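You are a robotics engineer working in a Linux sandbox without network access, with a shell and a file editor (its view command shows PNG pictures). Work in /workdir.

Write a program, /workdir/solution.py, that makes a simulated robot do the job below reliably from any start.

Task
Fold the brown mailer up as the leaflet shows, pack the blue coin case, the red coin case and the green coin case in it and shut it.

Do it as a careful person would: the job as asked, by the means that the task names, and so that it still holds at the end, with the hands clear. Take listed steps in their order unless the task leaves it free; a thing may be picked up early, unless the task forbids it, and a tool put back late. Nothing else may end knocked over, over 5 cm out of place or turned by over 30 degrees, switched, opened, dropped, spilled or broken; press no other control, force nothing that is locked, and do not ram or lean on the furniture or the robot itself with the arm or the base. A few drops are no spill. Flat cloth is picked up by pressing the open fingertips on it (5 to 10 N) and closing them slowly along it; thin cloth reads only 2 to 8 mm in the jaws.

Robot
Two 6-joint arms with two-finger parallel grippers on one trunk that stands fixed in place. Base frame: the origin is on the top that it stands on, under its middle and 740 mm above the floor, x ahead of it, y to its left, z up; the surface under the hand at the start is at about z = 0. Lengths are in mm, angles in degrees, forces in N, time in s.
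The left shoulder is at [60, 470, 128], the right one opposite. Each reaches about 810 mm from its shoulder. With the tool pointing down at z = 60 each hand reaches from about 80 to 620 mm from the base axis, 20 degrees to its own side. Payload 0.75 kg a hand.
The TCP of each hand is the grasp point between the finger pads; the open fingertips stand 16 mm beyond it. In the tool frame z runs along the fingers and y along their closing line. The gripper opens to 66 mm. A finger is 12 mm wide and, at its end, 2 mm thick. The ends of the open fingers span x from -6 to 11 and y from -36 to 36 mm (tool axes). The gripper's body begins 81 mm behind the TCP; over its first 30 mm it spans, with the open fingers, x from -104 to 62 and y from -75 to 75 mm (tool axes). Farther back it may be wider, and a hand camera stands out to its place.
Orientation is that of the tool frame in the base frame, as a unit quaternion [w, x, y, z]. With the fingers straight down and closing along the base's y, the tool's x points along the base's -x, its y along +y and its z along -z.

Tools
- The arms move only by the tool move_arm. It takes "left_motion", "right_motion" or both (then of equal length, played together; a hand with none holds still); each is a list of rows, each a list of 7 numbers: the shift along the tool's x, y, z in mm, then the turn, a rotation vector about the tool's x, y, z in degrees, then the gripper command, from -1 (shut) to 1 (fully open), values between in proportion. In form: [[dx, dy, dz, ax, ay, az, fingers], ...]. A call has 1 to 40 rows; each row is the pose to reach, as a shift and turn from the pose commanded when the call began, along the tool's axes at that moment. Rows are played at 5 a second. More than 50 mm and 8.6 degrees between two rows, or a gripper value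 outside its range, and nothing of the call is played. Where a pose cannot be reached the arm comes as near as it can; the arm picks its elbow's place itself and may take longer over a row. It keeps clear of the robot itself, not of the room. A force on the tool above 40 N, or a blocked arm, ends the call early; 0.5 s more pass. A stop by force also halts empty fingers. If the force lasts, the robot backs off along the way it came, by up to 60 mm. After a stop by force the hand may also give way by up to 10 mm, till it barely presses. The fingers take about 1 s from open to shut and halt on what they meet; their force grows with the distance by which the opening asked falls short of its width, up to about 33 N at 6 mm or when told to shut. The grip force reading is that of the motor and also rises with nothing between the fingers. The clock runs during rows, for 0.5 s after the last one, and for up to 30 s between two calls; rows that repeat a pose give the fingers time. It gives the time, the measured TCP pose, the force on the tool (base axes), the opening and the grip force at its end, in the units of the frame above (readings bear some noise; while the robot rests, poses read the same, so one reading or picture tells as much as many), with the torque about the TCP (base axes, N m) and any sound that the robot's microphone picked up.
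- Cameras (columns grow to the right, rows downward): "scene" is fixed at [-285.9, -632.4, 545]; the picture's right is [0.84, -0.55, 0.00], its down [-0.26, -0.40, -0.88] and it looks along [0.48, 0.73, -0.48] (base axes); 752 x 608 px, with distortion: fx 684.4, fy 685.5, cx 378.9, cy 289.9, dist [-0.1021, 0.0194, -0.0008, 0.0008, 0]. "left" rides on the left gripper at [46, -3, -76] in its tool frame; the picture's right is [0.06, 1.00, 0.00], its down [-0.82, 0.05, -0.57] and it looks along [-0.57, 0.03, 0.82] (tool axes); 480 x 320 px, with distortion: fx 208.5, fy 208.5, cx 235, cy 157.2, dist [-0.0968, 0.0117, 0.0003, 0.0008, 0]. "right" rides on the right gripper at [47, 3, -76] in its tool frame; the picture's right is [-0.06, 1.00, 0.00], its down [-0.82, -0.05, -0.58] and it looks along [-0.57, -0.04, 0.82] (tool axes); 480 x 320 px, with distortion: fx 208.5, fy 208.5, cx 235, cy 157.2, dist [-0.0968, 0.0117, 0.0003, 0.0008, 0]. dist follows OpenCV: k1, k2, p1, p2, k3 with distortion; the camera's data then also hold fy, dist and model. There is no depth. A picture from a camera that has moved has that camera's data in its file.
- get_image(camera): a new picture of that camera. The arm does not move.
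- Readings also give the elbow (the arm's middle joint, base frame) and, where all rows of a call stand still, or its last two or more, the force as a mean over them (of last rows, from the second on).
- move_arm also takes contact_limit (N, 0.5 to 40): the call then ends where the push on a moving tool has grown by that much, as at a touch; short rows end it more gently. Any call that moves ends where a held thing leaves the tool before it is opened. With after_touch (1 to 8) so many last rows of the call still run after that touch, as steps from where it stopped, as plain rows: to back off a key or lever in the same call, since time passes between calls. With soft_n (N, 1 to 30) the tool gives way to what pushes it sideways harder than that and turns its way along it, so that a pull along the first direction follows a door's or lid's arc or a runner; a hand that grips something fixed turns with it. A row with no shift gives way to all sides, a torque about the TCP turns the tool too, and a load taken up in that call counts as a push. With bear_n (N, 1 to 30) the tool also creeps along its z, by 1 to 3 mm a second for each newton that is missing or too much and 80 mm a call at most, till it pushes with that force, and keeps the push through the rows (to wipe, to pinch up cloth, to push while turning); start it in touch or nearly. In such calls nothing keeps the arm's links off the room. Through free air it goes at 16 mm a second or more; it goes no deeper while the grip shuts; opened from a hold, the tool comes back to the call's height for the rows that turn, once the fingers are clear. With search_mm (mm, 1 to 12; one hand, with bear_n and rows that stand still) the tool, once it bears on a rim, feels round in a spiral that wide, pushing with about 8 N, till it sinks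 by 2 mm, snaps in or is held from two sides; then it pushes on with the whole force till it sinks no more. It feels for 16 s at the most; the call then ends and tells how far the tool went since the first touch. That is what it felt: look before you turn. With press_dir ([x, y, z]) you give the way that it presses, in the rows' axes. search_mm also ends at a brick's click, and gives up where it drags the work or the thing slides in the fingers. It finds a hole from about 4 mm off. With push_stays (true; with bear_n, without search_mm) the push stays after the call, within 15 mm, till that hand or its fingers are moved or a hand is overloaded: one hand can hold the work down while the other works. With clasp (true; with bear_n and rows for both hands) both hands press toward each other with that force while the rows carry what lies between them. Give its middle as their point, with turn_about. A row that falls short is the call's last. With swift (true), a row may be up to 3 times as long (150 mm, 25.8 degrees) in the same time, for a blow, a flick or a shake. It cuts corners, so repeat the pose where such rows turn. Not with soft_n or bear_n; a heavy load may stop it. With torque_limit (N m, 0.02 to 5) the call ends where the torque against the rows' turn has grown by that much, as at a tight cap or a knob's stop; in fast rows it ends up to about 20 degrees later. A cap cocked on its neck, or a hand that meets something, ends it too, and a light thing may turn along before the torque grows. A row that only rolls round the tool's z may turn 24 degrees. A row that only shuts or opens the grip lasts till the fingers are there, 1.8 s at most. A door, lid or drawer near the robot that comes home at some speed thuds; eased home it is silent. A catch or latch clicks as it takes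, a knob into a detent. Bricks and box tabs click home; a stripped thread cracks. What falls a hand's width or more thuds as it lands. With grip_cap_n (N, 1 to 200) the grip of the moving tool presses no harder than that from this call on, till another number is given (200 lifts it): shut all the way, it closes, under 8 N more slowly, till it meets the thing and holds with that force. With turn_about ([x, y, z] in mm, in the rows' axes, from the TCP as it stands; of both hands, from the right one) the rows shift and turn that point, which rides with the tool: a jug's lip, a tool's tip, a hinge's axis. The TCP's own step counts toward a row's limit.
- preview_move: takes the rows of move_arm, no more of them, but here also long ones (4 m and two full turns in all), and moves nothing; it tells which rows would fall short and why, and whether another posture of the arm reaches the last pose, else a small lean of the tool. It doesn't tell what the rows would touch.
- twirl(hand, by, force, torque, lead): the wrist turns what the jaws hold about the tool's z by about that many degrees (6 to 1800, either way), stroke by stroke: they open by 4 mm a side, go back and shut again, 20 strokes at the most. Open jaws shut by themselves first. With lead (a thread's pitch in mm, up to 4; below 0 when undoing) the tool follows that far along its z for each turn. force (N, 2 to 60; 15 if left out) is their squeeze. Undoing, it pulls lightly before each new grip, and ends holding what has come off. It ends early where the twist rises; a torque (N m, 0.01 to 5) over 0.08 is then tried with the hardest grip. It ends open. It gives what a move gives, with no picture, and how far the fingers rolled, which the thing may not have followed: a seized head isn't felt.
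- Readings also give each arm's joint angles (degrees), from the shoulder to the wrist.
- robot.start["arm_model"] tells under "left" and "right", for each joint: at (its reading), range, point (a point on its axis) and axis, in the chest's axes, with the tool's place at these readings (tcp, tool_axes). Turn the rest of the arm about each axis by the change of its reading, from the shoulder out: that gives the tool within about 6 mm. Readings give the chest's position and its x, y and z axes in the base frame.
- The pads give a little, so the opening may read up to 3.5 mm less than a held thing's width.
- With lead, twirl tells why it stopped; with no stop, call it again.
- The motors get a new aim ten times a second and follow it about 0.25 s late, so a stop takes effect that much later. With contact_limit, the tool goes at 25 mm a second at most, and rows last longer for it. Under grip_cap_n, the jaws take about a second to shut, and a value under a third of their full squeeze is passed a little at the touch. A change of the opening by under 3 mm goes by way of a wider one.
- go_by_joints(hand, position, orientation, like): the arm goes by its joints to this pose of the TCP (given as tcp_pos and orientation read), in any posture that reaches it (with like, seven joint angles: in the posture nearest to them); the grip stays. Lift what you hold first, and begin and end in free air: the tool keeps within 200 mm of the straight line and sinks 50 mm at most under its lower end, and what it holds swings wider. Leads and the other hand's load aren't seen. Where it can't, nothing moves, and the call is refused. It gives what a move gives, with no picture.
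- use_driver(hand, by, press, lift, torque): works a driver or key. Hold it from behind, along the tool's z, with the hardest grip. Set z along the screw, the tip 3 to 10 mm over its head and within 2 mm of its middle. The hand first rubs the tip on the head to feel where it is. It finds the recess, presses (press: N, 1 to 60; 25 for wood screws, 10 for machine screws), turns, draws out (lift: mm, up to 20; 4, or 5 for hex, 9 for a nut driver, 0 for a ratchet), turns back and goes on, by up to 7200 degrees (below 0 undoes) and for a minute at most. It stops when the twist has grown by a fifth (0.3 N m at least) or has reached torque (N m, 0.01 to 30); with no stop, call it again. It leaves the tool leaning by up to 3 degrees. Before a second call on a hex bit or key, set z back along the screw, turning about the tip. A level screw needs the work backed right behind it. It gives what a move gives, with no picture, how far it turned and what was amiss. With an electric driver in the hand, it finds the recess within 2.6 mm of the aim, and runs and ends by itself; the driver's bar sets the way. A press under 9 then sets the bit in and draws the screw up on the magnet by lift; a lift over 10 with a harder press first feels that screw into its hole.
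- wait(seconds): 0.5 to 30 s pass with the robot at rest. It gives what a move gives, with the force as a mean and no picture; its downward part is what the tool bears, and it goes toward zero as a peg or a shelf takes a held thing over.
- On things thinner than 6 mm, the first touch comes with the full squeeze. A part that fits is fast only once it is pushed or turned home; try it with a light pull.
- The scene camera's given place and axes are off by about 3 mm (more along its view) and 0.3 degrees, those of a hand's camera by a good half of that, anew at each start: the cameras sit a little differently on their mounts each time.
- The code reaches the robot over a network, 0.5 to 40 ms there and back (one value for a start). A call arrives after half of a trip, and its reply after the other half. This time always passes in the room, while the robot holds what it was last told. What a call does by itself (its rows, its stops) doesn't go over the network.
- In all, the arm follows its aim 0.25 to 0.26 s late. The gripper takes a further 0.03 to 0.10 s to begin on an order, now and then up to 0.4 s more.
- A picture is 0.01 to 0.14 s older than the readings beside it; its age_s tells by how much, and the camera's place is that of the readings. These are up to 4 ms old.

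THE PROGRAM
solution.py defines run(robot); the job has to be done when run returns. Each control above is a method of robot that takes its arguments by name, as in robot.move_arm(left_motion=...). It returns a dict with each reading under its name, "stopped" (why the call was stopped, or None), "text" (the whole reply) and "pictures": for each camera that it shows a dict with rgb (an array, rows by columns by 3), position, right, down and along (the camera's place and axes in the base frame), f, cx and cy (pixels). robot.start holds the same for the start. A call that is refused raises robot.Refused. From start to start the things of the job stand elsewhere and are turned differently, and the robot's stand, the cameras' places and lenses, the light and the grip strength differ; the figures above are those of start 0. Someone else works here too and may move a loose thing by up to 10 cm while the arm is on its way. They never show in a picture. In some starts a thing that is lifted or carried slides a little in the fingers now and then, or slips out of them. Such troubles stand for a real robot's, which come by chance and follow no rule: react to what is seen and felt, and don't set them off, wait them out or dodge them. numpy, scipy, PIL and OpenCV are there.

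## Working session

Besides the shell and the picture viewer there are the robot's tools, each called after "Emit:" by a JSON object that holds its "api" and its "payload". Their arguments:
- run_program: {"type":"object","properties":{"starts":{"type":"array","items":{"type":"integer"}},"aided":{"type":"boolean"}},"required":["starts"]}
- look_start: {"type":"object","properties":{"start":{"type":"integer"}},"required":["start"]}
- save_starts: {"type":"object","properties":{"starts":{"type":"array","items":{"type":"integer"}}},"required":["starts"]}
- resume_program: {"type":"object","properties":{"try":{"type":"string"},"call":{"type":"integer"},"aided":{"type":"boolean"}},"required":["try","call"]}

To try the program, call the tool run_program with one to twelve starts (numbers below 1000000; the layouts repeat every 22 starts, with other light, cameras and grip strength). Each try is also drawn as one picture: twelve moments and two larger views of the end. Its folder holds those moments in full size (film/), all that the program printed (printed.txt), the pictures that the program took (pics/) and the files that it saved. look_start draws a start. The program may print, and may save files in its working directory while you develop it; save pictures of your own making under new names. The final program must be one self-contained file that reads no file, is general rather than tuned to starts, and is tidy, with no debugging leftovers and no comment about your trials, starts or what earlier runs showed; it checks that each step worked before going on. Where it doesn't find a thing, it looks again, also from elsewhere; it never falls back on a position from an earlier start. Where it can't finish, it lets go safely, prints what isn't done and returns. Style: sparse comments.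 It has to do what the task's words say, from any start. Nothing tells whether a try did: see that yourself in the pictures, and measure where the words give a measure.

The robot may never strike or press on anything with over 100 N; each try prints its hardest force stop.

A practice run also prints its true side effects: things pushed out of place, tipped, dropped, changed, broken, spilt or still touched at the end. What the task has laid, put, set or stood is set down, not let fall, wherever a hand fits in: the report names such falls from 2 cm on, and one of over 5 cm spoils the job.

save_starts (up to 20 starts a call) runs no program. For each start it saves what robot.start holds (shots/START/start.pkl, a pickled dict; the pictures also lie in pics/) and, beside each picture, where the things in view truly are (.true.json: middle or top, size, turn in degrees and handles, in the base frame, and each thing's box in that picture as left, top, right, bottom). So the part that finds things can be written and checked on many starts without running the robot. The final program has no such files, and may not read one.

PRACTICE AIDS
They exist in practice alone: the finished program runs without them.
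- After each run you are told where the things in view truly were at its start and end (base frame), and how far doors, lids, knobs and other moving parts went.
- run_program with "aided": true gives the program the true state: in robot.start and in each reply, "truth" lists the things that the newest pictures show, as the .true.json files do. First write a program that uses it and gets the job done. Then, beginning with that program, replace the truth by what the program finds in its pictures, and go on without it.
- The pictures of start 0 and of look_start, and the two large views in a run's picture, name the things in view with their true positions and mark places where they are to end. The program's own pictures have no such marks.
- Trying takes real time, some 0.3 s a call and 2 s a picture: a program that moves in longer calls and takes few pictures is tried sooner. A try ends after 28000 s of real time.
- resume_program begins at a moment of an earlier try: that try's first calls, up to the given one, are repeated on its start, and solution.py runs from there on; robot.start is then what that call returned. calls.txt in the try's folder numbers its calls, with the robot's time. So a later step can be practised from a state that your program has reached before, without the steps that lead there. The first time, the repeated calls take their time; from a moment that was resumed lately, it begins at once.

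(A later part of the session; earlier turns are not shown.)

```bash
cd /workdir && sed -n '/== freeing/,$p' runs/066_start82/notes.txt | cut -c1-200 | head -48; echo; sed -n '/== freeing/,/== front_wall/p' runs/066_start104/notes.txt | cut -c1-160
```

```text
== freeing_it_of_the_cloth 12 20.7 31
[14] free_of_cloth [133 183 -9] d[3.8 0 0.2] q=204/0.66 
      touch left 4.9 0.5 [-2.4  0.4  9.4]
      touch right 3.9 2.0 [ 1.7  9.3 12.3]
[31] unhook_cloth<free_of_cloth [97 184 -8] d[5 1.7 -0.8] q=67/0.59  8 1 4 -3 -7
      clinging 294 [[267.0, -18.0], [267.0, -4.0], [267.0, 0.0]]
      touch left 6.0 -7.0 [-1.2  1.5 20. ]
[44] pinched [97 184 -8] d[5 2.7 -0.8] | l miss[1.4 0.5 3.8] F[-3 2 -2] g0.3 | r miss[0.5 -4.6 -0.2] F[-1 4 10] g0.0
[46] pulled [97 184 -8] d[5 2.7 -0.8] | l miss[8.4 3.4 4.5] F[-9 5 0] g0.3 | r miss[0.5 -4.6 -0.2] F[-1 3 12] g0.0
[50] unhook_cloth<free_of_cloth [97 183 -8] d[5.5 2.4 -0.8] | r miss[0.5 -4.7 -0.2] F[-1 3 11] g0.0 q=67/0.60  9 4 5 -5 -10
      clinging 324 [[265.0, -22.0], [265.0, -12.0], [265.0, 4.0]]
      touch left 3.5 -4.0 [-1.6 -0.6 17.1]
[61] pinched [97 183 -8] d[5.5 2.4 -0.8] | l miss[-2.1 -4.8 0.3] F[1 -3 13] g9.0 | r miss[0.7 -4.9 -0 ] F[-0 3 10] g0.0
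[63] pulled [97 183 -8] d[0.5 3.4 0.2] | l miss[5.7 2 2.6] F[-8 4 1] g8.5 | r miss[1.9 -5.1 0.1] F[0 1 8] g0.0
[67] unhook_cloth<free_of_cloth [103 182 -9] d[5.5 2.2 -1.1] | r miss[2.2 -5.1 -0 ] F[-0 -1 11] g0.0 q=68/0.63  10 7 6 -4 -10
      clinging 136 [[269.0, 32.0], [269.0, 40.0], [269.0, 36.0]]
      touch left 5.8 -2.5 [-1.3  3.1 14.9]
[77] pinched [103 182 -9] d[5.5 2.2 -1.1] | l miss[-0.2 2 -2.7] F[0 -0 8] g2.4 | r miss[2.1 -5.2 -0.1] F[1 1 11] g0.0
[79] pulled [103 182 -9] d[5.5 2.2 -1.1] | l miss[9.5 4.5 4.1] F[-7 4 -1] g2.2 | r miss[2.2 -5.2 -0 ] F[0 0 11] g0.0
[83] unhook_cloth<free_of_cloth [103 182 -9] d[5.5 2.2 -1.1] | r miss[2.1 -5.2 -0 ] F[-0 1 11] g0.0 q=70/0.42 LOST 1 -14 -10 -2 -5
TROUBLE Stuck('the blank is out of sight') free_of_cloth:910 unhook_cloth:941
[86] trouble [103 182 -9] d[5.5 2.2 -1.1] | r miss[2.1 -5.2 -0 ] F[-0 1 11] g0.0
[96] find_box [108 181 -8] d[6.5 1.4 -0.4] q=185/0.53  15 -9 -11 -10 -16
[99] free_of_cloth [108 180 -8] d[6.5 -0 -0.5] q=202/0.52 
[101]   cloth 1271 [250.  98.   3.]
      touch left 5.8 3.5 [-0.2 -0.3  9.2]
   # 106 stopped in row 2 (left hand): the held thing left the tool; the commanded pose is now the measured one
TROUBLE Stuck('stopped in row 2 (left hand): the held thing left the tool; the commanded pose is now the measured one') free_of_cloth:913 push_cloth_back:971 let_go:832 follow:650 play:648
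[109] trouble [108 180 -8] d[5.5 1 -0.5] | l miss[0 0 0] F[-1 0 1] g0.0 | r miss[-1.4 -1.6 1.5] F[1 1 0] g63.9
While withdrawing, the left arm cannot reach [397.  96. 250.  90.  -5.  -5.].
[118] find_box [109 181 -8] d[7.3 2 -0.1] q=186/0.55  18 -6 -14 -20 8
[121] free_of_cloth [109 180 -8] d[7.1 1 -0.3] q=202/0.53 
      touch left 3.7 0.5 [ 2.2 -1.6  9.1]
TROUBLE Stuck('the right hand found nothing to press on') free_of_cloth:909 draw_blank_out:922 hold:829 press:663
[149] trouble [109 180 -8] d[7.1 1 -0.3] | l miss[0.1 1.5 -0.1] F[-2 1 10] g65.9 | r miss[1.5 7.3 30.4] F[-1 -10 20] g0.0
[159] find_box [109 180 -8] d[7.2 1.2 -0.3] q=187/0.54  16 -10 -12 -23 -9
[162] free_of_cloth [109 180 -8] d[7.2 0.9 -0.4] q=201/0.54 
      touch left 3.8 0.5 [-2.   1.5  7.6]
TROUBLE Stuck('the right hand found nothing to press on') free_of_cloth:909 draw_blank_out:922 hold:829 press:663
[190] trouble [109 180 -8] d[7.2 0.9 -0.4] | l miss[0.6 0.8 -0.2] F[-1 1 11] g65.7 | r miss[1.2 7.4 30.2] F[-1 -3 23] g0.1
GAVE UP freeing_it_of_the_cloth

== freeing_it_of_the_cloth 12 20.4 29
[14] free_of_cloth [133 184 -9] d[3.7 1.2 -0 ] q=204/0.69 
      touch left 2.1 0.5 [ 1.8 -1.4  8.2]
      touch right 2.4 2.0 [ 0.7  8.  11. ]
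[31] unhook_cloth<free_of_cloth [103 184 -7] d[3.5 4.7 -1.1] q=74/0.66  12 7 6 -6 -6
      clinging 303 [[265.0, 38.0], [265.0, 30.0], [265.0, 28.0]]
      touch left 0.6 -1.0 [-0.6 -0.5  7.1]
[40] pinched [103 184 -7] d[3.5 5.7 -1.1] | l miss[1 3.1 0 ] F[2 -0 13] g2.0 | r miss[-0.2 -4 -0.2] F[-1 8 12] g0.1
[42] pulled [103 184 -7] d[-5.5 5.7 -0.1] | l miss[8.5 3.7 4.1] F[-8 4 0] g2.0 | r miss[2.9 -4.7 0.1] F[0 7 10] g0.1
[46] unhook_cloth<free_of_cloth [113 182 -7] d[4.2 3.6 -0.4] | r miss[2.9 -4.8 0.1] F[0 3 11] g0.1 q=80/0.73  18 10 16 -2 -10
      clinging 103 [[255.0, 70.0], [261.0, 68.0], [257.0, 70.0]]
      touch left 0.4 -1.0 [0.1 0.5 8. ]
[55] pinched [113 182 -7] d[4.2 3.6 -1.4] | l miss[2.2 6.2 -0.3] F[3 0 14] g4.4 | r miss[2.9 -5 -0.1] F[-0 3 10] g0.1
[57] pulled [113 182 -7] d[4.2 3.6 -1.4] | l miss[8.1 3.9 4.4] F[-7 3 -0] g4.1 | r miss[2.9 -5 0 ] F[-1 3 11] g0.1
[61] unhook_cloth<free_of_cloth [113 182 -7] d[4.4 3.7 -1.4] | r miss[2.9 -5.1 0 ] F[-0 2 11] g0.1 q=78/0.74  17 13 12 -6 -13
      clinging 74 [[261.0, 64.0], [259.0, 66.0], [261.0, 66.0]]
      touch left 0.5 -1.0 [-0.5  0.6  8. ]
[70] pinched [113 182 -7] d[4.4 3.7 -1.4] | l miss[1.8 3.5 -0.2] F[5 -2 15] g1.8 | r miss[2.9 -5.2 -0.1] F[-0 2 11] g0.1
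[72] pulled [113 182 -7] d[4.4 3.7 -1.4] | l miss[8.7 4.3 4.1] F[-8 4 2] g1.7 | r miss[2.9 -5.2 0 ] F[-0 2 11] g0.1
[76] unhook_cloth<free_of_cloth [114 181 -7] d[4.6 3.5 -1.4] | r miss[2.9 -5.2 -0 ] F[0 2 10] g0.1 q=78/0.73  17 13 13 -2 -12
      clinging 0 []
[80]   cloth 51 [343.  20.   3.]
      touch left 1.2 -1.0 [-2.  1.  7.]
[91]   cloth 0 
== front_wall 91 121.5 466
```

```bash
cd /workdir && ls && wc -l src/*.py && cat src/job.py
```

```text
__pycache__
all.sh
an1.py
an10.py
an2.py
an3.py
an4.py
an5.py
an6.py
an7.py
an8.py
an9.py
d1.py
d10.py
d11.py
d12.py
d13.py
d14.py
d15.py
d2.py
d3.py
d4.py
d5.py
d6.py
d7.py
d8.py
d9.py
data.py
des1.py
des2.py
des3.py
dump.py
ed.py
fake.py
final.py
fitsag.py
fitsag2.py
fitsag3.py
fitsag4.py
geo.py
geo1.py
last
last.sh
lg.py
mk.py
mk.sh
mont.py
opt.py
p1.py
pics
pv.py
runs
s1.py
s2.py
s3.py
s4.py
s5.py
s6.py
s7.py
s8.py
sheet.py
shots
sm.sh
sol_aided_v1.py
solution.py
src
src_v1
src_v2
src_v3
src_v4
src_v5
src_v6
start0
t1.py
t10.py
t11.py
t12.py
t13.py
t14.py
t15.py
t16.py
t17.py
t18.py
t2.py
t3.py
t4.py
t5.py
t6.py
t7.py
t8.py
t9.py
te.py
tv.py
v
wl.py
zoom.py
   167 src/arm.py
   167 src/arm_old.py
    46 src/box.py
    24 src/cam.py
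   102 src/dev.py
    42 src/e1.py
    32 src/e2.py
    19 src/e3.py
    29 src/e4.py
    36 src/e5.py
    15 src/e6.py
    33 src/e7.py
    19 src/e8.py
   292 src/eye.py
    78 src/find.py
   897 src/job.py
   195 src/job_pry.py
    74 src/kin.py
     6 src/par.py
    13 src/paths.py
  2286 total

def knots(x, table):
    table = np.array(table, float)
    return [np.interp(x, table[:, 0], column) for column in table[:, 1:].T]

def span(a, b, step): return np.linspace(a, b, int(np.ceil(abs(b - a) / step)) + 1)

def spot(x, y, z, cam, lu, lv, gap=66): return np.array([x, y, z, cam, lu, lv, gap, 0, 0, 0], float)

def raised(x, by): return np.r_[x[:2], x[2] + by, x[3:]]

def backed(x, by): return np.r_[x[:3] - held(*x[3:6])[:, 2] * by, x[3:]]

def opened(x, gap): return np.r_[x[:6], gap, x[7:]]

def loaded(x, force): return np.r_[x[:7], force]

def reaching(arm, x, slack=22):
    """Leans a pose toward the arm's shoulder as far as its reach requires."""
    x, home = x.copy(), SHOULDER[arm.hand]
    way = unit((home - x[:3])[:2])
    while np.linalg.norm(backed(x, HAND + 16)[:3] - home) > UPPER + FORE - slack and np.hypot(*x[4:6]) < 50:
        x[4:6] += way
    return x

def by_finger(x, way):
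    """Moves a pose so that the inner edge of the finger that lies toward this way comes to its point."""
    y = held(*x[3:6])[:, 1]
    return np.r_[x[:3] - y * np.sign(y @ way) * x[6] / 2, x[3:]]

def squared(x, way):
    """Rolls a pose until its closing line lies square to this way."""
    R = held(*x[3:6])
    return x + np.eye(len(x))[3] * np.degrees(np.arctan(-(R[:, 1] @ way) / (R[:, 0] @ way)))

PARK = {'left': spot(40, 265, 250, 60, -5, -5), 'right': spot(240, -110, 150, -60, 0, -15)}
# Where the box stands for each stage: inward from the table's edge, y, and its bearing.
STATIONS = {'back wall': (122, 197, 21), 'right back ear': (217, 193, 39), 'right wall': (211, 171, 49), 'left wall': (184, 162, 64),
            'packing': (213, 128, 61), 'wings': (291, 150, 3), 'lid': (267, 127, -20)}

class Job:
    def __init__(self, robot):
        self.robot, self.rig, self.tracker = robot, Rig(robot), Tracker()
        self.left, self.right = self.rig.left, self.rig.right
        self.tracker.x[PLACE] = 90, 200, 0
        self.table_edge, self.creases, self.least = None, {}, 0
        self.inside, self.carried, self.case_route, self.clicks_due = {}, set(), [], 0

    @property
    def place(self): return self.tracker.x[PLACE]

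    @property
    def angles(self): return self.tracker.angles(self.tracker.x)

    def at(self, u, v, z, cam, lu=0, lv=0, gap=0, side=1, place=None):
        """A pose given in the box's frame; on side -1 it is mirrored to the box's right."""
        x, y, yaw = self.place if place is None else place
        B = rz(yaw)
        return np.r_[B @ [u, side * v, z] + [x, y, 0], side * cam + yaw, B[:2, :2] @ [lu, side * lv], gap, 0, 0, 0]

    def way(self, u, v, z=0): return rz(self.place[2]) @ [u, v, z]

    def placed(self, points): return points @ rz(self.place[2]).T + [*self.place[:2], 0]

    def on(self, name, point, angles):
        """Where a point of a panel, given on the flat blank, is at these angles."""
        R, t = fold({**self.angles, **angles})[name]
        return R @ point + t

    # Looking

    def shoot(self, name): return Shot(name, self.robot.get_image(camera=name)['pictures'][name], self.rig.last)

    def view(self, name):
        for hand in HANDS: self.tracker.expect(PLAY[hand], 0, PLAY_SPREAD)
        shot = self.shoot(name)
        return shot, self.tracker.placed(shot)

    def expect(self, spread, angles):
        for name, value in angles.items(): self.tracker.expect(ANGLE[name], value, spread)

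    def loosen(self, moved):
        T = self.tracker
        T.doubt(PLACE, [moved, moved, moved / 2])
        T.expect(LEVEL, 0, [.7, .5, .5])
        for index in ANGLE.values(): T.doubt(index, .3 if abs(T.x[index]) < 3 else 1.2)
        for hand in HANDS: T.expect(PLAY[hand], 0, PLAY_SPREAD)

    def look(self, *arms, moved=1.5, guesses=([],)):
        """Updates the box's state from these hands' cameras, and from all cameras where they do not show it."""
        T, before = self.tracker, self.place
        self.loosen(moved)
        shots = [self.shoot(arm.hand) for arm in arms]
        wider = [[*guess, (PLACE, before, [7, 7, 3.5])] for guess in (*guesses, *self.guesses())]
        found = T.accept(T.best(shots, guesses)) or T.accept(T.best(shots, wider), 70)
        if not found:
            self.robot.say('      weak', T.quality)  # dev
            shots += [self.shoot(name) for name in (*HANDS, 'scene') if all(shot.name != name for shot in shots)]
            found = any(T.accept(T.best([shot], guesses)) for shot in shots[len(arms):]) or T.locate(shots, 110, 30, guesses)
        for arm in self.left, self.right: arm.calibrate(T.x[ZERO[arm.hand]])
        self.log(found)  # dev
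        if not found: raise Stuck('the mailer is out of sight')
        if np.hypot(*(self.place - before)[:2]) > 15 + 4 * moved: raise Stuck('the mailer has shifted')
        return shots[0]

    def find_box(self):
        L, T = self.left, self.tracker
        x, y, yaw = self.place
        for dx, dy, *rest in (0, 40, 250, 90, 0, -20), (40, 20, 260, 30, -18, 0), (60, -100, 260, 90, 0, -5):
            L.travel(reaching(L, spot(x + dx, min(y + dy, 260), *rest)))
            self.loosen(0)
            for name in 'front', 'back', 'lid', 'tuck': T.doubt(ANGLE[name], 4 * (self.angles['back'] > 30))
            T.x[PLACE] = *L.aim[:2] - [0, 40], yaw
            shot = self.shoot('left')
            if T.locate([shot], 130, 60, self.guesses()):
                self.log(True)  # dev
                return shot
        T.x[PLACE] = x, y, yaw
        raise Stuck('the mailer was not found')

    def begin(self, least, creases):
        """Notes the angles at which these creases should come to rest. Tells whether the first is still short of the least."""
        self.least, self.creases = least, creases
        return self.angles[next(iter(creases))] < least

    def guesses(self):
        """The creases in hand may be folded, sprung halfway back or flat."""
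        if not self.creases: return [[]]
        halfway = {name: (.15 if name[0] == 'inner' else .5) * angle for name, angle in self.creases.items()}
        return [[(ANGLE[name], angles.get(name, 0), spread) for name in self.creases] for angles, spread in ((self.creases, 6), (halfway, 16), ({}, 6))]

    def check(self, *arms, moved=1.5):
        self.look(*arms, moved=moved, guesses=self.guesses())
        if self.begin(self.least, self.creases): raise Stuck('the crease is not folded far enough')

    # Holding and moving the box

    def rest(self, seconds): self.rig.read(self.robot.wait(seconds=seconds))

    def hold(self, arm, pose, *via, force=20.):
        arm.travel(*via, raised(pose, 5))
        arm.press(pose[2], force)

    def let_go(self, arm):
        if arm.bearing: arm.follow([arm.unload()], step=6)

    def pinch(self, arm, pose, least, most):
        arm.follow([opened(pose, 0)] * 2)
        if not least < arm.gap < most: raise Stuck(f'the {arm.hand} hand did not get hold')

    def station(self, name): return np.add(STATIONS[name], [self.table_edge, 0, 0])

    def astray(self, name, by=30):
        off = self.station(name) - self.place
        return np.hypot(*off[:2]) + 2 * abs(off[2]) > by

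    def carry(self, arm, name, force=10, bow=0):
        """Carries the box that this hand has pinched to a station, and holds it down there."""
        start, goal, hand = self.place, self.station(name), arm.aim.copy()
        def carried(t):
            place = start + (goal - start) * t + [0, bow * np.sin(np.pi * t), 0]
            B = rz(place[2] - start[2])[:2, :2]
            return spot(*place[:2] + B @ (hand[:2] - start[:2]), hand[2] + 2, hand[3] + place[2] - start[2], *B @ hand[4:6], 0)
        if self.astray(name, 15):
            arm.follow([carried(t) for t in np.linspace(0, 1, 9)], step=10, turn=4)
            self.tracker.x[PLACE] = goal
            self.tracker.doubt(PLACE, [2.5, 2.5, 1])
        arm.follow([loaded(np.r_[arm.aim[:2], hand[2], arm.aim[3:]], [0, 0, -force])])

    def take_side(self, arm, *via):
        """Pinches the finished side wall on this hand's side and holds the box down by it."""
        if arm.bearing: return
        u, lean, z = (-8, -36, 37) if arm is self.left else (-13, -21, 28)
        def pose(): return self.at(u, 89.9, z, 0, lean, 0, 36, SIDE[arm.hand])
        arm.travel(*via, backed(pose(), 52))
        self.look(arm)
        arm.follow([pose()], step=14)
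        self.pinch(arm, arm.aim, 5, 13)
        arm.follow([loaded(np.r_[arm.aim[:2], arm.pose[2], arm.aim[3:]], [0, 0, -10])])
        self.look(arm, moved=2)

    def let_wall_go(self, arm):
        if not arm.bearing: return
        arm.follow([loaded(arm.aim, [0, 0, 0]), loaded(opened(arm.aim, 34), [0, 0, 0])])
        arm.travel(backed(arm.aim, 55))

    # The flat blank

    def survey(self):
        """Finds the blank and the table's edge; the views of the blank also calibrate the arms."""
        L, R = self.left, self.right
        R.swing(PARK['right'])
        L.swing(spot(90, 240, 250, 90, 0, -20))
        shots = [self.find_box()]
        L.travel(spot(130, 200, 200, 10, -18, 5))
        shots.append(self.look(L, moved=.5))
        L.travel(spot(230, 330, 260, 60, 0, 0))
        R.travel(spot(230, -60, 200, 10, -10, -15), spot(200, 110, 170, 10, -12, -28))
        shots.append(self.look(R, moved=.5))
        R.travel(spot(220, 60, 190, -60, 0, -20), spot(170, 110, 170, -160, 20, -25))
        self.look(R, moved=.5)
        R.travel(spot(240, -110, 150, -150, 5, -25))
        self.table_edge = table_edge(self.tracker, shots)
        self.robot.say('      edge', self.table_edge, self.tracker.x[ZERO['left']], self.tracker.x[ZERO['right']])  # dev

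    def cloth_at_tuck(self, shot):
        """The points on the tuck and just around it where the cloth lies, in the box's frame, the farthest in first."""
        cam, plan = self.tracker.placed(shot), plane(np.arange(225, 281, 2.), np.arange(-84, 85, 2.), CARD)
        red = plan[sample(cam, coloured(cam.rgb, 'red'), self.placed(plan)) > .5][:, :2]
        depth = np.array([cv2.pointPolygonTest(np.float32(PANELS['tuck'][3]), tuple(point), True) for point in red])
        return red[np.argsort(-depth)][:np.sum(depth > -7)]

    def view_cloth(self):
        self.left.travel(spot(290, 200, 205, 180, 5, 0))
        return self.view('left')

    def free_of_cloth(self):
        L, R = self.left, self.right
        L.travel(spot(self.place[0] + 35, 200, 220, 165, 12, 0))
        covered = self.cloth_at_tuck(self.look(L))
        if len(covered) > 3:
            self.draw_blank_out(covered)
            self.unhook_cloth()
            self.let_go(R)
            R.travel(backed(R.aim, 50), spot(240, -110, 150, -150, 5, -25))
        self.push_cloth_back()

    def draw_blank_out(self, covered):
        """Holds the cloth down and draws the blank out from under it."""
        L, R = self.left, self.right
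        v = min(np.clip(covered[:, 1].mean(), -45, 45), max(-75, 240 - self.at(286, 0, 0, 0)[1]))
        cloth = self.at(286, v, 2, 180, -3, 0, 66)
        grip = reaching(R, spot(self.place[0] + 85, min(self.place[1] - 15, 210), CARD, -95, -8, -15, 0))
        self.hold(L, cloth, raised(cloth, 130), raised(cloth, 35), force=8)
        self.hold(R, grip, backed(grip, 110) - [40, 90, *[0] * 8], backed(grip, 60), force=23)
        start, move = R.pose[:2], np.array([self.table_edge + 80 - self.place[0], np.clip(195 - self.place[1], 0, 25)])
        for _ in range(3):
            rest = start + move - R.pose[:2]
            if rest[0] > -8: break
            R.follow([reaching(R, np.r_[R.moved(*rest)[:4], 5, R.aim[5:]])], step=19)
        R.follow([np.r_[R.pose[:2], R.aim[2:]]])
        self.tracker.x[:2] += .7 * (R.pose[:2] - start)
        L.follow([L.moved(dx=45)], step=12)
        self.let_go(L)
        L.travel(L.moved(dz=90))

    def unhook_cloth(self):
        """Where the cloth still clings to the tuck, pinches it up and pulls it off, straight away from the hand on the blank."""
        L, R = self.left, self.right
        for _ in range(4):
            shot, _ = self.view_cloth()
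            found = self.tracker.locate([shot], 48, 15, [[]])
            self.log(found)  # dev
            if not found: raise Stuck('the blank is out of sight')
            clinging = self.cloth_at_tuck(shot)
            self.robot.say('      clinging', len(clinging), clinging[:3].tolist())  # dev
            if len(clinging) < 4: return
            fold = self.at(288, np.median(clinging[:5, 1]), 1, 180, -3, 0, 44)
            way = unit(fold[:2] - R.pose[:2])
            R.bear(R.pose[2], 30)
            self.hold(L, fold, raised(fold, 60), force=8)
            L.play([L.moved(gap=gap) for gap in span(44, 0, 6)] + [L.moved(gap=0)] * 2)
            self.note('pinched', L)  # dev
            L.follow([L.unload(3), loaded(np.r_[L.aim[:2] + 40 * way, 8, L.aim[3:]], [*12 * way, 0])], step=8)
            self.note('pulled', L)  # dev
            L.follow([loaded(np.r_[L.pose[:2], L.aim[2:]], [0, 0, 0])] + [loaded(np.r_[L.pose[:2], L.aim[2:6], 50, 0, 0, 0], [0, 0, 0])] * 2)
            L.travel(L.moved(dz=70))
        raise Stuck('the cloth clings to the blank')

    def push_cloth_back(self):
        """Pushes back any part of the cloth that reaches into the room that the folding needs."""
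        L, limit = self.left, self.table_edge + 420
        grid = plane(np.arange(250, limit + 12, 3.), np.arange(20, 380, 3.), 3)
        for _ in range(5):
            _, cam = self.view_cloth()
            red = grid[cv2.erode(np.uint8(sample(cam, coloured(cam.rgb, 'red'), grid) > .5), np.ones((5, 5))) > 0]
            self.robot.say(f'[{self.robot.n}]   cloth', len(red), red[np.argmin(red[:, 0])] if len(red) else '')  # dev
            if not len(red) or red[:, 0].min() > limit: return
            nearest = red[np.argmin(red[:, 0])]
            x, y, _ = red[np.linalg.norm(red - nearest, axis=1) < 22].mean(0)
            press = reaching(L, spot(x, y, 2, 90, -3, -10, 0))
< truncated lines 400-723 >
...n=3)
        self.note('rocked', arm)  # dev
        if self.rig.clicks < self.clicks_due: raise Stuck('the tabs did not click in')
        arm.follow([loaded(opened(arm.aim, 24), [0, 0, 0])] * 2)
        arm.follow([astride])
        arm.travel(above)
        self.expect(2, {('back ear', side): 90, ('front ear', side): 90})
        self.check(arm)

    def right_wall(self):
        self.hold_for_right_side()
        self.side_wall(self.right, self.left, -10, -12, 44)

    def left_wall(self):
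        self.hold_for_left_side()
        self.side_wall(self.left, self.right, -12, -10, 0)
        self.left.travel(self.at(-10, 130, 130, 0, -8, 0, 34), PARK['left'])

    # Packing

    def to_packing(self):
        L, R = self.left, self.right
        if R.bearing or self.astray('packing'):
            self.take_side(R)
            self.carry(R, 'packing')
            self.let_wall_go(R)
            self.look(R, L)
            R.travel(spot(235, -40, 110, 20, -14, -5))

    def look_inside(self, sought):
        """Notes for each coin case in the box the points of the floor plan that it covers."""
        R, inside = self.right, {}
        plan = plane(np.arange(-46, 47, 2.), np.arange(-78, 79, 2.), CARD + CASE_HEIGHT)
        beside = self.at(-15, -110, 100, -12, -15, 0, 66)
        via = [beside if R.aim[2] > 60 else np.r_[R.aim[:2], 80, R.aim[3:]]]
        for v in 5, -30:
            R.travel(*via, self.at(0, v, 84, 0, -15, 0, 66))
            cam, via = self.tracker.placed(self.look(R)), []
            grid, glare = self.placed(plan), cam.rgb.min(2) > 190
            card = np.median(sample(cam, cam.rgb, grid)[np.abs(plan[..., 1]) > 62], 0)
            for colour in self.carried:
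                points = plan[sample(cam, coloured(cam.rgb / card * card[0] * CARD_TINT[colour], colour) & ~glare, grid) > .5][:, :2]
                if len(points) > 50: inside[colour] = points
            self.robot.say('      inside', {c: len(p) for c, p in inside.items()})  # dev
            if sought in inside: break
        self.inside = inside
        R.travel(beside)

    def seek_case(self, colour):
        R = self.right
        for view in spot(290, -130, 130, 10, 5, 0), spot(290, -260, 130, -10, 5, 0), spot(200, -200, 200, 0, -5, -5), spot(300, 0, 150, 0, 0, -15):
            R.travel(view)
            place = find_case([CaseView(*self.view(name)) for name in ('right', 'scene')], colour, TRAY)
            self.log_case(colour, place)  # dev
            if place is not None: return place
        raise Stuck(f'the {colour} coin case was not found')

    @staticmethod
    def case_grips(colour, place):
        """The grips across a case, first the one that best keeps clear of the pole at the origin and of the arm's own shoulder."""
        x, y, yaw = place
        home = SHOULDER['right'][:2]
        azimuth = np.degrees(np.arctan2(y - home[1], x - home[0]))
        def room(pose):
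            body = np.array([[a, b, c] for a, c in ((62, -90), (-110, -108), (-110, -160), (0, -96)) for b in np.linspace(-62, 62, 5)])
            at = (body @ held(*pose[3:6]).T + pose[:3])[:, :2]
            return min(np.hypot(*at.T).min() - 23, np.hypot(*(at - home).T).min() - 125, 45)
        options = []
        for turn in range(0, 360, 90 if CASES[colour][0] == CASES[colour][1] else 180):
            along = (yaw + turn - azimuth) % 360 - 360
            cam = azimuth + np.clip(along, -345, -15)
            pose = spot(x, y, TRAY + 3, cam, *(-15 * cs(cam)))
            options.append((room(pose) - abs(cam - 60) / 30 - 2 * abs(cam - azimuth - along), pose))
        return [pose for _, pose in sorted(options, key=lambda option: -option[0])]

    def pick(self, colour):
        """Takes hold of a coin case. Gives the way from there to the side of the box."""
        R = self.right
        def rolled(start, end, z, gap): return [spot(225, -110, z, cam, *(-15 * cs(cam)), gap) for cam in span(*np.clip([start, end], -275, 45), 25)]
        place = self.seek_case(colour)
        grip, width = self.case_grips(colour, place)[0], CASES[colour][1]
        R.travel(*rolled(R.aim[3], grip[3], 100, 66), raised(grip, 70))
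        for reach, lower in (30, 28), (4, 0):
            view = CaseView(*self.view('right'))
            edges, tint, place = view.fit(colour, TRAY, place[:2], place[2:], reach)
            self.log_case(colour, place, edges, tint)  # dev
            grip = min(self.case_grips(colour, place), key=lambda pose: abs(pose[3] - R.aim[3]))
            if edges < .6 or tint < -.05 or abs(grip[3] - R.aim[3]) > 40: raise Stuck(f'the {colour} coin case is not where it was')
            if lower: left, right = np.clip(view.room(colour, grip) / 2, 1.5, 33 - width / 2)
            self.robot.say('      room', left, right)  # dev
            grip = opened(np.r_[grip[:2] + cs(grip[3] + 90) * (left - right) / 2, grip[2:]], width + left + right)
            R.follow([raised(grip, 28), raised(grip, lower)], step=14 if lower else 7)
        self.pinch(R, grip, width - 5, width + 3)
        return [R.aim, R.moved(dz=33), *rolled(grip[3], 35, 40, 0), self.at(-35, -150, 45, -15, -15, 4), self.at(-20, -130, 76, -10, -15, 3)]

    def pack(self, colour, v):
        R, self.creases = self.right, {}
        self.to_packing()
        if self.inside is None: self.look_inside(colour)
        if colour in self.inside: return
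        covered = sum((np.abs(points - [0, v]) < np.array(CASES[colour]) / 2 - 4).all(1).sum() for points in self.inside.values())
        floor = CARD + CASE_HEIGHT * (covered > 30)
        self.case_route = self.pick(colour) + [self.at(0, v, 76, 0, -15, 0)]
        self.inside, self.carried = None, self.carried | {colour}
        R.follow(self.case_route[1:], step=25, turn=8)
        self.note('over box')  # dev
        if R.gap < 35: raise Stuck(f'the {colour} coin case has slipped out')
        tip = R.pose
        edges, _, place = CaseView(*self.view('right')).fit(colour, tip[2] - 3, tip[:2], [self.place[2]], 20)
        slid = (place - tip[:3])[:2] @ self.way(1, 0)[:2] * (edges > .6)
        self.robot.say('      slid', round(slid, 1), round(edges, 2), R.gap)  # dev
        down = self.at(2 - np.clip(slid, -12, 20), v, floor + 3, 0, -15, 0)
        R.follow([np.r_[down[:2], R.aim[2:]], raised(down, 5)], step=14)
        R.follow([down], step=3)
        R.follow([R.moved(gap=54)] * 2)
        self.look_inside(colour)
        if colour not in self.inside: raise Stuck(f'the {colour} coin case is not in the box')

    # The lid

    def wing(self, arm):
        side = SIDE[arm.hand]
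        def pose(angle, r=40, off=None):
            lid, away, gap, lu, lv = knots(angle, [(0, 2, 5, 0, 15, 58), (45, 8, 4, 30, 8, 62), (90, 5, 1, 60, 0, 65), (125, 0, 0, 42, 0, 66), (160, 0, 0, 16, 0, 67), (168, 0, 0, 10, 0, 67)])
            tip = self.on(('wing', 1), [113.4 + 54, 82 + r, -(off or away)], {('wing', 1): angle, 'lid': self.angles['lid'] + lid})
            return by_finger(self.at(*tip, 90, lu, lv, gap, side), self.way(-1, 0))
        arm.travel(pose(0, 85, 16))
        self.look(arm)
        arm.follow([pose(0, 40, 16)] + [pose(a) for a in span(0, 90, 10)], step=10)
        self.note('wing 90', arm)  # dev
        arm.follow([pose(a) for a in span(90, 168, 10)], step=8)
        self.rest(4)
        arm.follow([pose(a) for a in span(168, 105, 5)] + [backed(pose(105), 16)], step=4)
        arm.travel(backed(arm.aim, 60), self.at(-25, 110, 175, 118, -8, 12, 66, side))
        self.expect(3, {'lid': 7})
        self.check(arm, moved=4)

    def left_wing(self):
        self.begin(80, {('wing', 1): 96})
        self.take_side(self.right)
        self.carry(self.right, 'wings')
        self.left.travel(self.at(-20, 140, 240, 75, 10, 5), self.at(70, 175, 190, 90, 15, 40))
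        self.wing(self.left)

    def hold_left_wall(self):
        self.take_side(self.left, self.at(-20, 160, 150, 60, 0, 25, 36), self.at(-45, 110, 100, 10, -25, 0, 36))

    def right_wing(self):
        L, R = self.left, self.right
        self.begin(80, {('wing', -1): 96})
        self.hold_left_wall()
        self.let_wall_go(R)
        if self.astray('wings'): self.carry(L, 'wings')
        R.travel(self.at(-20, 170, 120, 45, -5, 30, 0, -1), self.at(50, 190, 130, 90, 12, 48, 0, -1))
        self.wing(R)

    def back_the_box(self):
        """Sets the right hand behind the back wall, so that the box cannot slide or tip while the lid is worked."""
        L, R = self.left, self.right
        if R.aim[2] < 60: return
        R.travel(self.at(70, 200, 130, 130, 25, 40, 50, -1))
        if self.astray('lid'):
            self.hold_left_wall()
            self.carry(L, 'lid')
        R.travel(self.at(130, -110, 90, -180, 45, -20, 50))
        self.look(R)
        stop = squared(self.at(*self.on('back', [55.5 + 36, -14, -8], {}), -186, 47, -14, 50), self.way(1, 0))
        R.follow([stop + np.r_[self.way(25, 0, 8), np.zeros(7)], stop], step=12)
        if L.bearing:
            self.let_wall_go(L)
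            L.travel(self.at(-70, 110, 170, 30, -25, 0, 40))

    def tuck(self):
        L = self.left
        if not self.begin(35, {'tuck': 54}): return
        self.back_the_box()
        def pose(angle, gap, r=20):
            lid = np.interp(angle, [50, 100], [self.angles['lid'], 3])
            tip = self.on('tuck', [221.1 + r, 0, 1.5], {'tuck': angle, 'lid': lid})
            return self.at(*tip, 90, 90 - self.angles['back'] - lid - angle, 4, gap)
        start = max(0, self.angles['tuck'] - 5)
        L.travel(self.at(-30, 40, 260, 90, -10, 4, 40), pose(start, 40, 75))
        self.look(L)
        L.follow([pose(start, 40)], step=12)
        self.pinch(L, L.aim, .7, 5)
        L.follow([pose(a, 0) for a in span(start, 100, 10)], turn=6)
        self.rest(2)
        self.note('tuck held', L)  # dev
        L.follow([pose(a, 0) for a in span(100, 60, 10)], turn=6)
        L.follow([pose(60, 40), pose(60, 40), pose(60, 40, 80)], step=14)
        self.check(L)

    def lower_lid(self):
        """Draws the lid down by a fingertip on the tuck, which it bends in behind the front wall."""
        L, R = self.left, self.right
        def pose(k, more=0, off=1):
            back, lid, tuck, lean = knots(k, [(0, now['back'], 0, now['tuck'] + 2, 25), (1, 88, 25, 92, 10), (2, 89, 48, 112 + more / 2, -12),
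                                              (3, 89, 60, 117 + more, -22), (4, 90, 72, 114 + more, -30), (5, 90, 82, 100 + more / 2, -33)])
            tip = self.on('tuck', [221.1 + 26, 0, -off], {'tuck': tuck, 'lid': max(lid, now['lid']), 'back': back})
            return by_finger(self.at(*tip, 90, min(lean, 32 - now['lid'] * .8), 4, 50), self.way(-1, 0))
        now = self.angles
        L.travel(self.at(-30, 0, 250, 90, -10, 4, 50), pose(0, off=25))
        self.look(L, R)
        now = self.angles
        L.follow([pose(k) for k in span(0, 3, .2)], step=7, turn=4)
        self.expect(2, {'back': 89})
        self.expect(6, {'lid': max(59, now['lid']), 'tuck': 108})
        self.look(L, R)
        more = np.clip(110 - self.angles['tuck'], -3, 12)
        L.follow([pose(k, more) for k in span(3, 4, .2)], step=5, turn=4)
        self.note('entered', L)  # dev
        L.follow([pose(k, more) for k in span(4, 5, .2)], step=7, turn=4)
        self.note('lowered', L)  # dev

    def shut_lid(self):
        L, R = self.left, self.right
        if not self.begin(85, {'lid': 92, 'tuck': 90}): return
        self.back_the_box()
        def pose(total, lean, gap, force):
            tip = self.on('lid', [113.4 + 67, 0, 0], {'back': 88, 'lid': total - 88})
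            return loaded(by_finger(self.at(*tip, 90, lean, 4, gap), self.way(1, 0)), [0, 0, -force])
        self.lower_lid()
        L.follow([pose(166, -20, 52, 1)], step=4, turn=3)
        L.follow([pose(169, -16, 66, 2), pose(180, -12, 66, 6)], step=4, turn=3)
        self.note('pressed', L)  # dev
        self.rest(6)
        L.follow([raised(L.unload(), 10)], step=4)
        L.travel(raised(L.aim, 70))
        R.travel(backed(R.aim, 50))
        self.rest(5)
        self.expect(3, {'back': 88, ('wing', 1): 95, ('wing', -1): 95})
        self.check(L, R)

    # Trouble

    def put_case_back(self):
        R, route = self.right, self.case_route
        if R.aim[6] or R.gap < 35 or not route: return
        nearest = np.argmin([np.linalg.norm((x - R.aim)[:4]) for x in route])
        R.follow([np.r_[R.aim[:2], route[nearest][2], R.aim[3:]], *route[nearest::-1]], step=14)

    def back_off(self, arm):
        eased = spot(*arm.pose, min(max(arm.aim[6], arm.gap + 20), 66))
        arm.follow([eased] * 3)
        arm.follow([reaching(arm, backed(eased, 60))])

    def park(self, arm):
        park = PARK[arm.hand]
        if arm is self.left: arm.travel(np.r_[arm.aim[:2], park[2], arm.aim[3], park[4:]])
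        else: arm.travel(np.r_[park[:3], np.clip(arm.aim[3], -270, 35), park[4:]])

    def withdraw(self):
        """Lets go of all that is held and takes both hands clear."""
        L, R = self.left, self.right
        for move in (self.put_case_back, lambda: self.back_off(R), lambda: self.back_off(L), lambda: self.park(R), lambda: R.swing(PARK['right']),
                     lambda: self.park(L), lambda: L.swing(PARK['left'])):
            try:
                move()
            except (Stuck, self.robot.Refused) as trouble:
                print(f'While withdrawing, {trouble}.')
        self.case_route = []

    def attempt(self, step, tries=4):
        for again in range(tries):
            try:
                if again and self.table_edge is not None:
                    self.find_box()
                    self.left.travel(PARK['left'])
                step()
                return True
            except (Stuck, self.robot.Refused) as trouble:
                print(f'Letting go: {trouble}.')
                self.trouble(trouble)  # dev
                self.withdraw()
        return False

    def steps(self):
        return {'finding the mailer': self.survey, 'freeing it of the cloth': self.free_of_cloth,
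                'front wall': self.front_wall, 'back wall': self.press_back,
                'right back ear': self.right_back_ear, 'upright back wall': self.straighten_back, 'right front ear': self.right_front_ear, 'right wall': self.right_wall,
                'left back ear': self.left_back_ear, 'left front ear': self.left_front_ear, 'left wall': self.left_wall,
                'blue coin case': lambda: self.pack('blue', 27), 'red coin case': lambda: self.pack('red', -27), 'green coin case': lambda: self.pack('green', 0),
                'left wing': self.left_wing, 'right wing': self.right_wing, 'tuck': self.tuck, 'shutting the lid': self.shut_lid}

def run(robot):
    job = Job(robot)
    steps = job.steps()
    for name in list(steps):
        if not job.attempt(steps[name]):
            print('Not done:', ', '.join(steps))
            return
        del steps[name]
    print('The mailer is folded, packed and shut.')
```

```bash
cd /workdir && sed -n 245,420p src/job.py
```

```text
        L.travel(L.moved(dz=90))

    def unhook_cloth(self):
        """Where the cloth still clings to the tuck, pinches it up and pulls it off, straight away from the hand on the blank."""
        L, R = self.left, self.right
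        for _ in range(4):
            shot, _ = self.view_cloth()
            found = self.tracker.locate([shot], 48, 15, [[]])
            self.log(found)  # dev
            if not found: raise Stuck('the blank is out of sight')
            clinging = self.cloth_at_tuck(shot)
            self.robot.say('      clinging', len(clinging), clinging[:3].tolist())  # dev
            if len(clinging) < 4: return
            fold = self.at(288, np.median(clinging[:5, 1]), 1, 180, -3, 0, 44)
            way = unit(fold[:2] - R.pose[:2])
            R.bear(R.pose[2], 30)
            self.hold(L, fold, raised(fold, 60), force=8)
            L.play([L.moved(gap=gap) for gap in span(44, 0, 6)] + [L.moved(gap=0)] * 2)
            self.note('pinched', L)  # dev
            L.follow([L.unload(3), loaded(np.r_[L.aim[:2] + 40 * way, 8, L.aim[3:]], [*12 * way, 0])], step=8)
            self.note('pulled', L)  # dev
            L.follow([loaded(np.r_[L.pose[:2], L.aim[2:]], [0, 0, 0])] + [loaded(np.r_[L.pose[:2], L.aim[2:6], 50, 0, 0, 0], [0, 0, 0])] * 2)
            L.travel(L.moved(dz=70))
        raise Stuck('the cloth clings to the blank')

    def push_cloth_back(self):
        """Pushes back any part of the cloth that reaches into the room that the folding needs."""
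        L, limit = self.left, self.table_edge + 420
        grid = plane(np.arange(250, limit + 12, 3.), np.arange(20, 380, 3.), 3)
        for _ in range(5):
            _, cam = self.view_cloth()
            red = grid[cv2.erode(np.uint8(sample(cam, coloured(cam.rgb, 'red'), grid) > .5), np.ones((5, 5))) > 0]
            self.robot.say(f'[{self.robot.n}]   cloth', len(red), red[np.argmin(red[:, 0])] if len(red) else '')  # dev
            if not len(red) or red[:, 0].min() > limit: return
            nearest = red[np.argmin(red[:, 0])]
            x, y, _ = red[np.linalg.norm(red - nearest, axis=1) < 22].mean(0)
            press = reaching(L, spot(x, y, 2, 90, -3, -10, 0))
            self.hold(L, press, raised(press, 50), force=8)
            L.follow([reaching(L, L.moved(dx=limit + 42 - x))], step=12)
            self.let_go(L)
            L.travel(L.moved(dz=60))

    def lay_out(self):
        """Slides the blank till its front wall juts over the table's edge. Gives where along it a finger can get under."""
        L = self.left
        def hook(): return 27 * np.sign(self.place[2] - 8)
        def off(): return np.array([self.table_edge - 26 - self.at(-112, hook(), 0, 0)[0], 205 + max(self.place[2], 0) - self.place[1]])
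        def press(z, gap): return self.at(20, np.clip(225 - self.place[1], -45, 10), z, 0, -8, 8, gap)
        L.travel(self.at(130, 0, 150, 70, -15, 0, 66), press(110, 66))
        self.look(L, moved=6)
        if (np.abs(off()) < [6, 10]).all(): return hook()
        self.hold(L, press(CARD, 0), force=10)
        for _ in range(6):
            move, start = off(), L.pose[:2]
            if (np.abs(move) < [5, 10]).all():
                self.let_go(L)
                return hook()
            way = unit(move)
            force = [0, 0, 10 * way @ unit(start - SHOULDER['left'][:2]) - 17]  # Sliding away from the shoulder adds to the push.
            L.follow([loaded(L.aim, force), loaded(L.moved(*move * 1.15 + 3 * way), force)], step=16)
            self.tracker.x[:2] += L.pose[:2] - start
            self.look(L, moved=3 + .08 * np.linalg.norm(move))
        raise Stuck('the blank did not slide to the edge of the table')

    # Front and back wall

    @staticmethod
    def edge_poses(pose):
        """pose makes a hand's pose from the way out of a crease, the height, the outward lean and the opening.
        Gives the way out, and the pose that puts the outer finger's tip at a distance and angle from the crease."""
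        out = pose(201, 0, 0, 0)[:3] - pose(200, 0, 0, 0)[:3]
        def arc(r, angle, lean, gap):
            c, s = cs(angle)
            return by_finger(pose(r * c + 1.2 * s, 1.5 + r * s - 1.2 * c, lean, gap), out)
        return out, arc

    def front_wall(self):
        L, R = self.left, self.right
        if not self.begin(65, {'front': 83}): return
        hook, start = self.lay_out(), max(16, self.angles['front'] - 10)
        def pose(a, z, lean, gap): return self.at(-55.5 - a, hook, z, 90, -lean, 0, gap)
        out, arc = self.edge_poses(pose)
        def below(inward): return by_finger(pose(56.5 - inward, -14, 50, 50), out)
        def behind(angle): return arc(43.5, angle, *knots(angle, [(16, 42, 50), (30, 36, 50), (70, 30, 34), (90, 30, 26)]))
        flat = self.angles['front'] < 20
        L.travel(*[] if flat else [L.moved(dz=70)], self.at(-40, -10, 60 if flat else 90, 45, -20, 0, 50), raised(below(-16), 45) if flat else backed(behind(start), 50))
        base = self.at(22, -32, CARD, -170 - self.place[2], *(rz(-self.place[2])[:2, :2] @ [25, -33]))
        self.hold(R, base, backed(base, 150), backed(base, 45))
        self.look(R, L, moved=3)
        if flat: L.follow([below(-16), below(12), arc(43.5, 0, 50, 50), behind(start)], step=9)
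        self.note('begun', L)  # dev
        L.follow([behind(a) for a in span(start, 148, 6)], step=7)
        self.rest(6)
        self.note('front held', L)  # dev
        L.follow([behind(a) for a in span(148, 81, 8)], step=10)
        L.travel(self.at(-70, -10, 85, 90, -15, 0, 34))
        self.expect(3, {('front ear', 1): -3, ('front ear', -1): -3})
        self.check(L, R)
        self.let_go(R)
        R.travel(backed(R.aim, 50), spot(215, 20, 90, -150, 10, -32, 0))

    def to_back_station(self):
        L, front = self.left, self.angles['front']
        def grip(): return self.at(self.on('front', [-84, 0, 1.5], {})[0] + 2, 45, 30, 90, 0, 0, 34)
        L.travel(raised(grip(), 42))
        self.look(L)
        L.follow([grip()], step=14)
        self.pinch(L, L.aim, .7, 5)
        self.expect(2, {'front': 89})
        self.carry(L, 'back wall', 0, 22)
        self.look(L)
        self.expect(3, {'front': front})

    def crease_back(self):
        """Rocks the base up about the back crease, which leaves the lid standing off the table."""
        L, R = self.left, self.right
        hold = (-160, 8, -41)
        self.hold(R, self.at(84, -58, CARD, *hold), self.at(90, -95, 45, *hold))
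        hand, crease = L.aim.copy(), self.at(55.5, 0, 0, 0)[:3]
        def tilted(a): return np.r_[crease + rot(self.way(0, 1), a) @ (hand[:3] - crease), hand[3], hand[4:6] + self.way(.6 * a, 0)[:2], hand[6:]]
        L.follow([tilted(a) for a in span(0, 30, 4)], step=12)
        self.note('top', R)  # dev
        L.follow([tilted(a) for a in span(30, 8, 4)], step=14)
        self.let_go(R)
        R.travel(self.at(40, -165, 60, *hold))
        L.follow([tilted(a) for a in span(8, 0, 4)], step=14)
        self.expect(3, {'back': 7})

    def let_front_go(self):
        L = self.left
        L.follow([opened(L.aim, 25)])
        L.travel(raised(L.aim, 55))

    def hold_flap(self):
        """Holds the blank down by its right flap, which springs up from the table."""
        R, hold = self.right, (-180, 8, -36)
        if R.bearing: return
        pose = self.at(-5, -150, CARD, *hold)
        R.travel(self.at(10, -160, 55, *hold), raised(pose, 22))
        R.follow([pose], step=6)
        R.bear(CARD, 20)

    def back_wall(self):
        L, R = self.left, self.right
        if not self.begin(60, {'back': 80}): return
        self.to_back_station()
        if self.angles['back'] < 12: self.crease_back()
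        self.let_front_go()
        def pose(a, z, lean, gap): return self.at(55.5 + a, np.interp(a, [-150, 100], [0, -35]), z, 90, lean, np.interp(a, [-100, 200], [18, -6]), gap)
        _, arc = self.edge_poses(pose)
        def behind(a, r=None):
            reach, lean, gap = knots(a, [(30, 200, 38, 50), (70, 200, 30, 34), (90, 200, 25, 26), (150, 203, -10, 26)])
            return arc(r or reach, a, lean, gap)
        def rise(): return self.angles['back'] + .7 * self.angles['lid']
        up = max(0, rise() - 12)
        L.travel(*[self.at(0, 20, 250, 90, 0, 0, 30)] * bool(up), self.at(110, 20, 135 + 2.5 * up, 90, 0, 0, 30), arc(230, 20 + up, 25, 50))
        self.hold_flap()
        self.look(L, R, moved=3)
        if rise() < 4: raise Stuck('the lid did not rise off the table')
        L.follow([behind(12 + up, 230), behind(4 + up, 228), behind(4 + up, 203), behind(12 + up)], step=9)
        self.note('under', L)  # dev
        L.follow([behind(a) for a in span(12 + up, 45 + up, 5)], step=14)
        self.note('lid rising', L)  # dev
        L.follow([behind(a) for a in span(45 + up, 153, 5)], step=18)
        self.rest(6)
        L.follow([behind(a) for a in span(153, 82, 5)], step=25)
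        L.travel(L.moved(dz=40))
        self.expect(3, {'lid': 9, 'tuck': 1.5, ('back ear', 1): -2, ('back ear', -1): -2})
        self.check(L, R)

    def press_back(self):
        """Overbends the back crease from behind the lid, so that the wall stands upright."""
        L, R = self.left, self.right
        self.back_wall()
        self.begin(79, {'back': 87})
        if self.astray('back wall') and not R.bearing:
```

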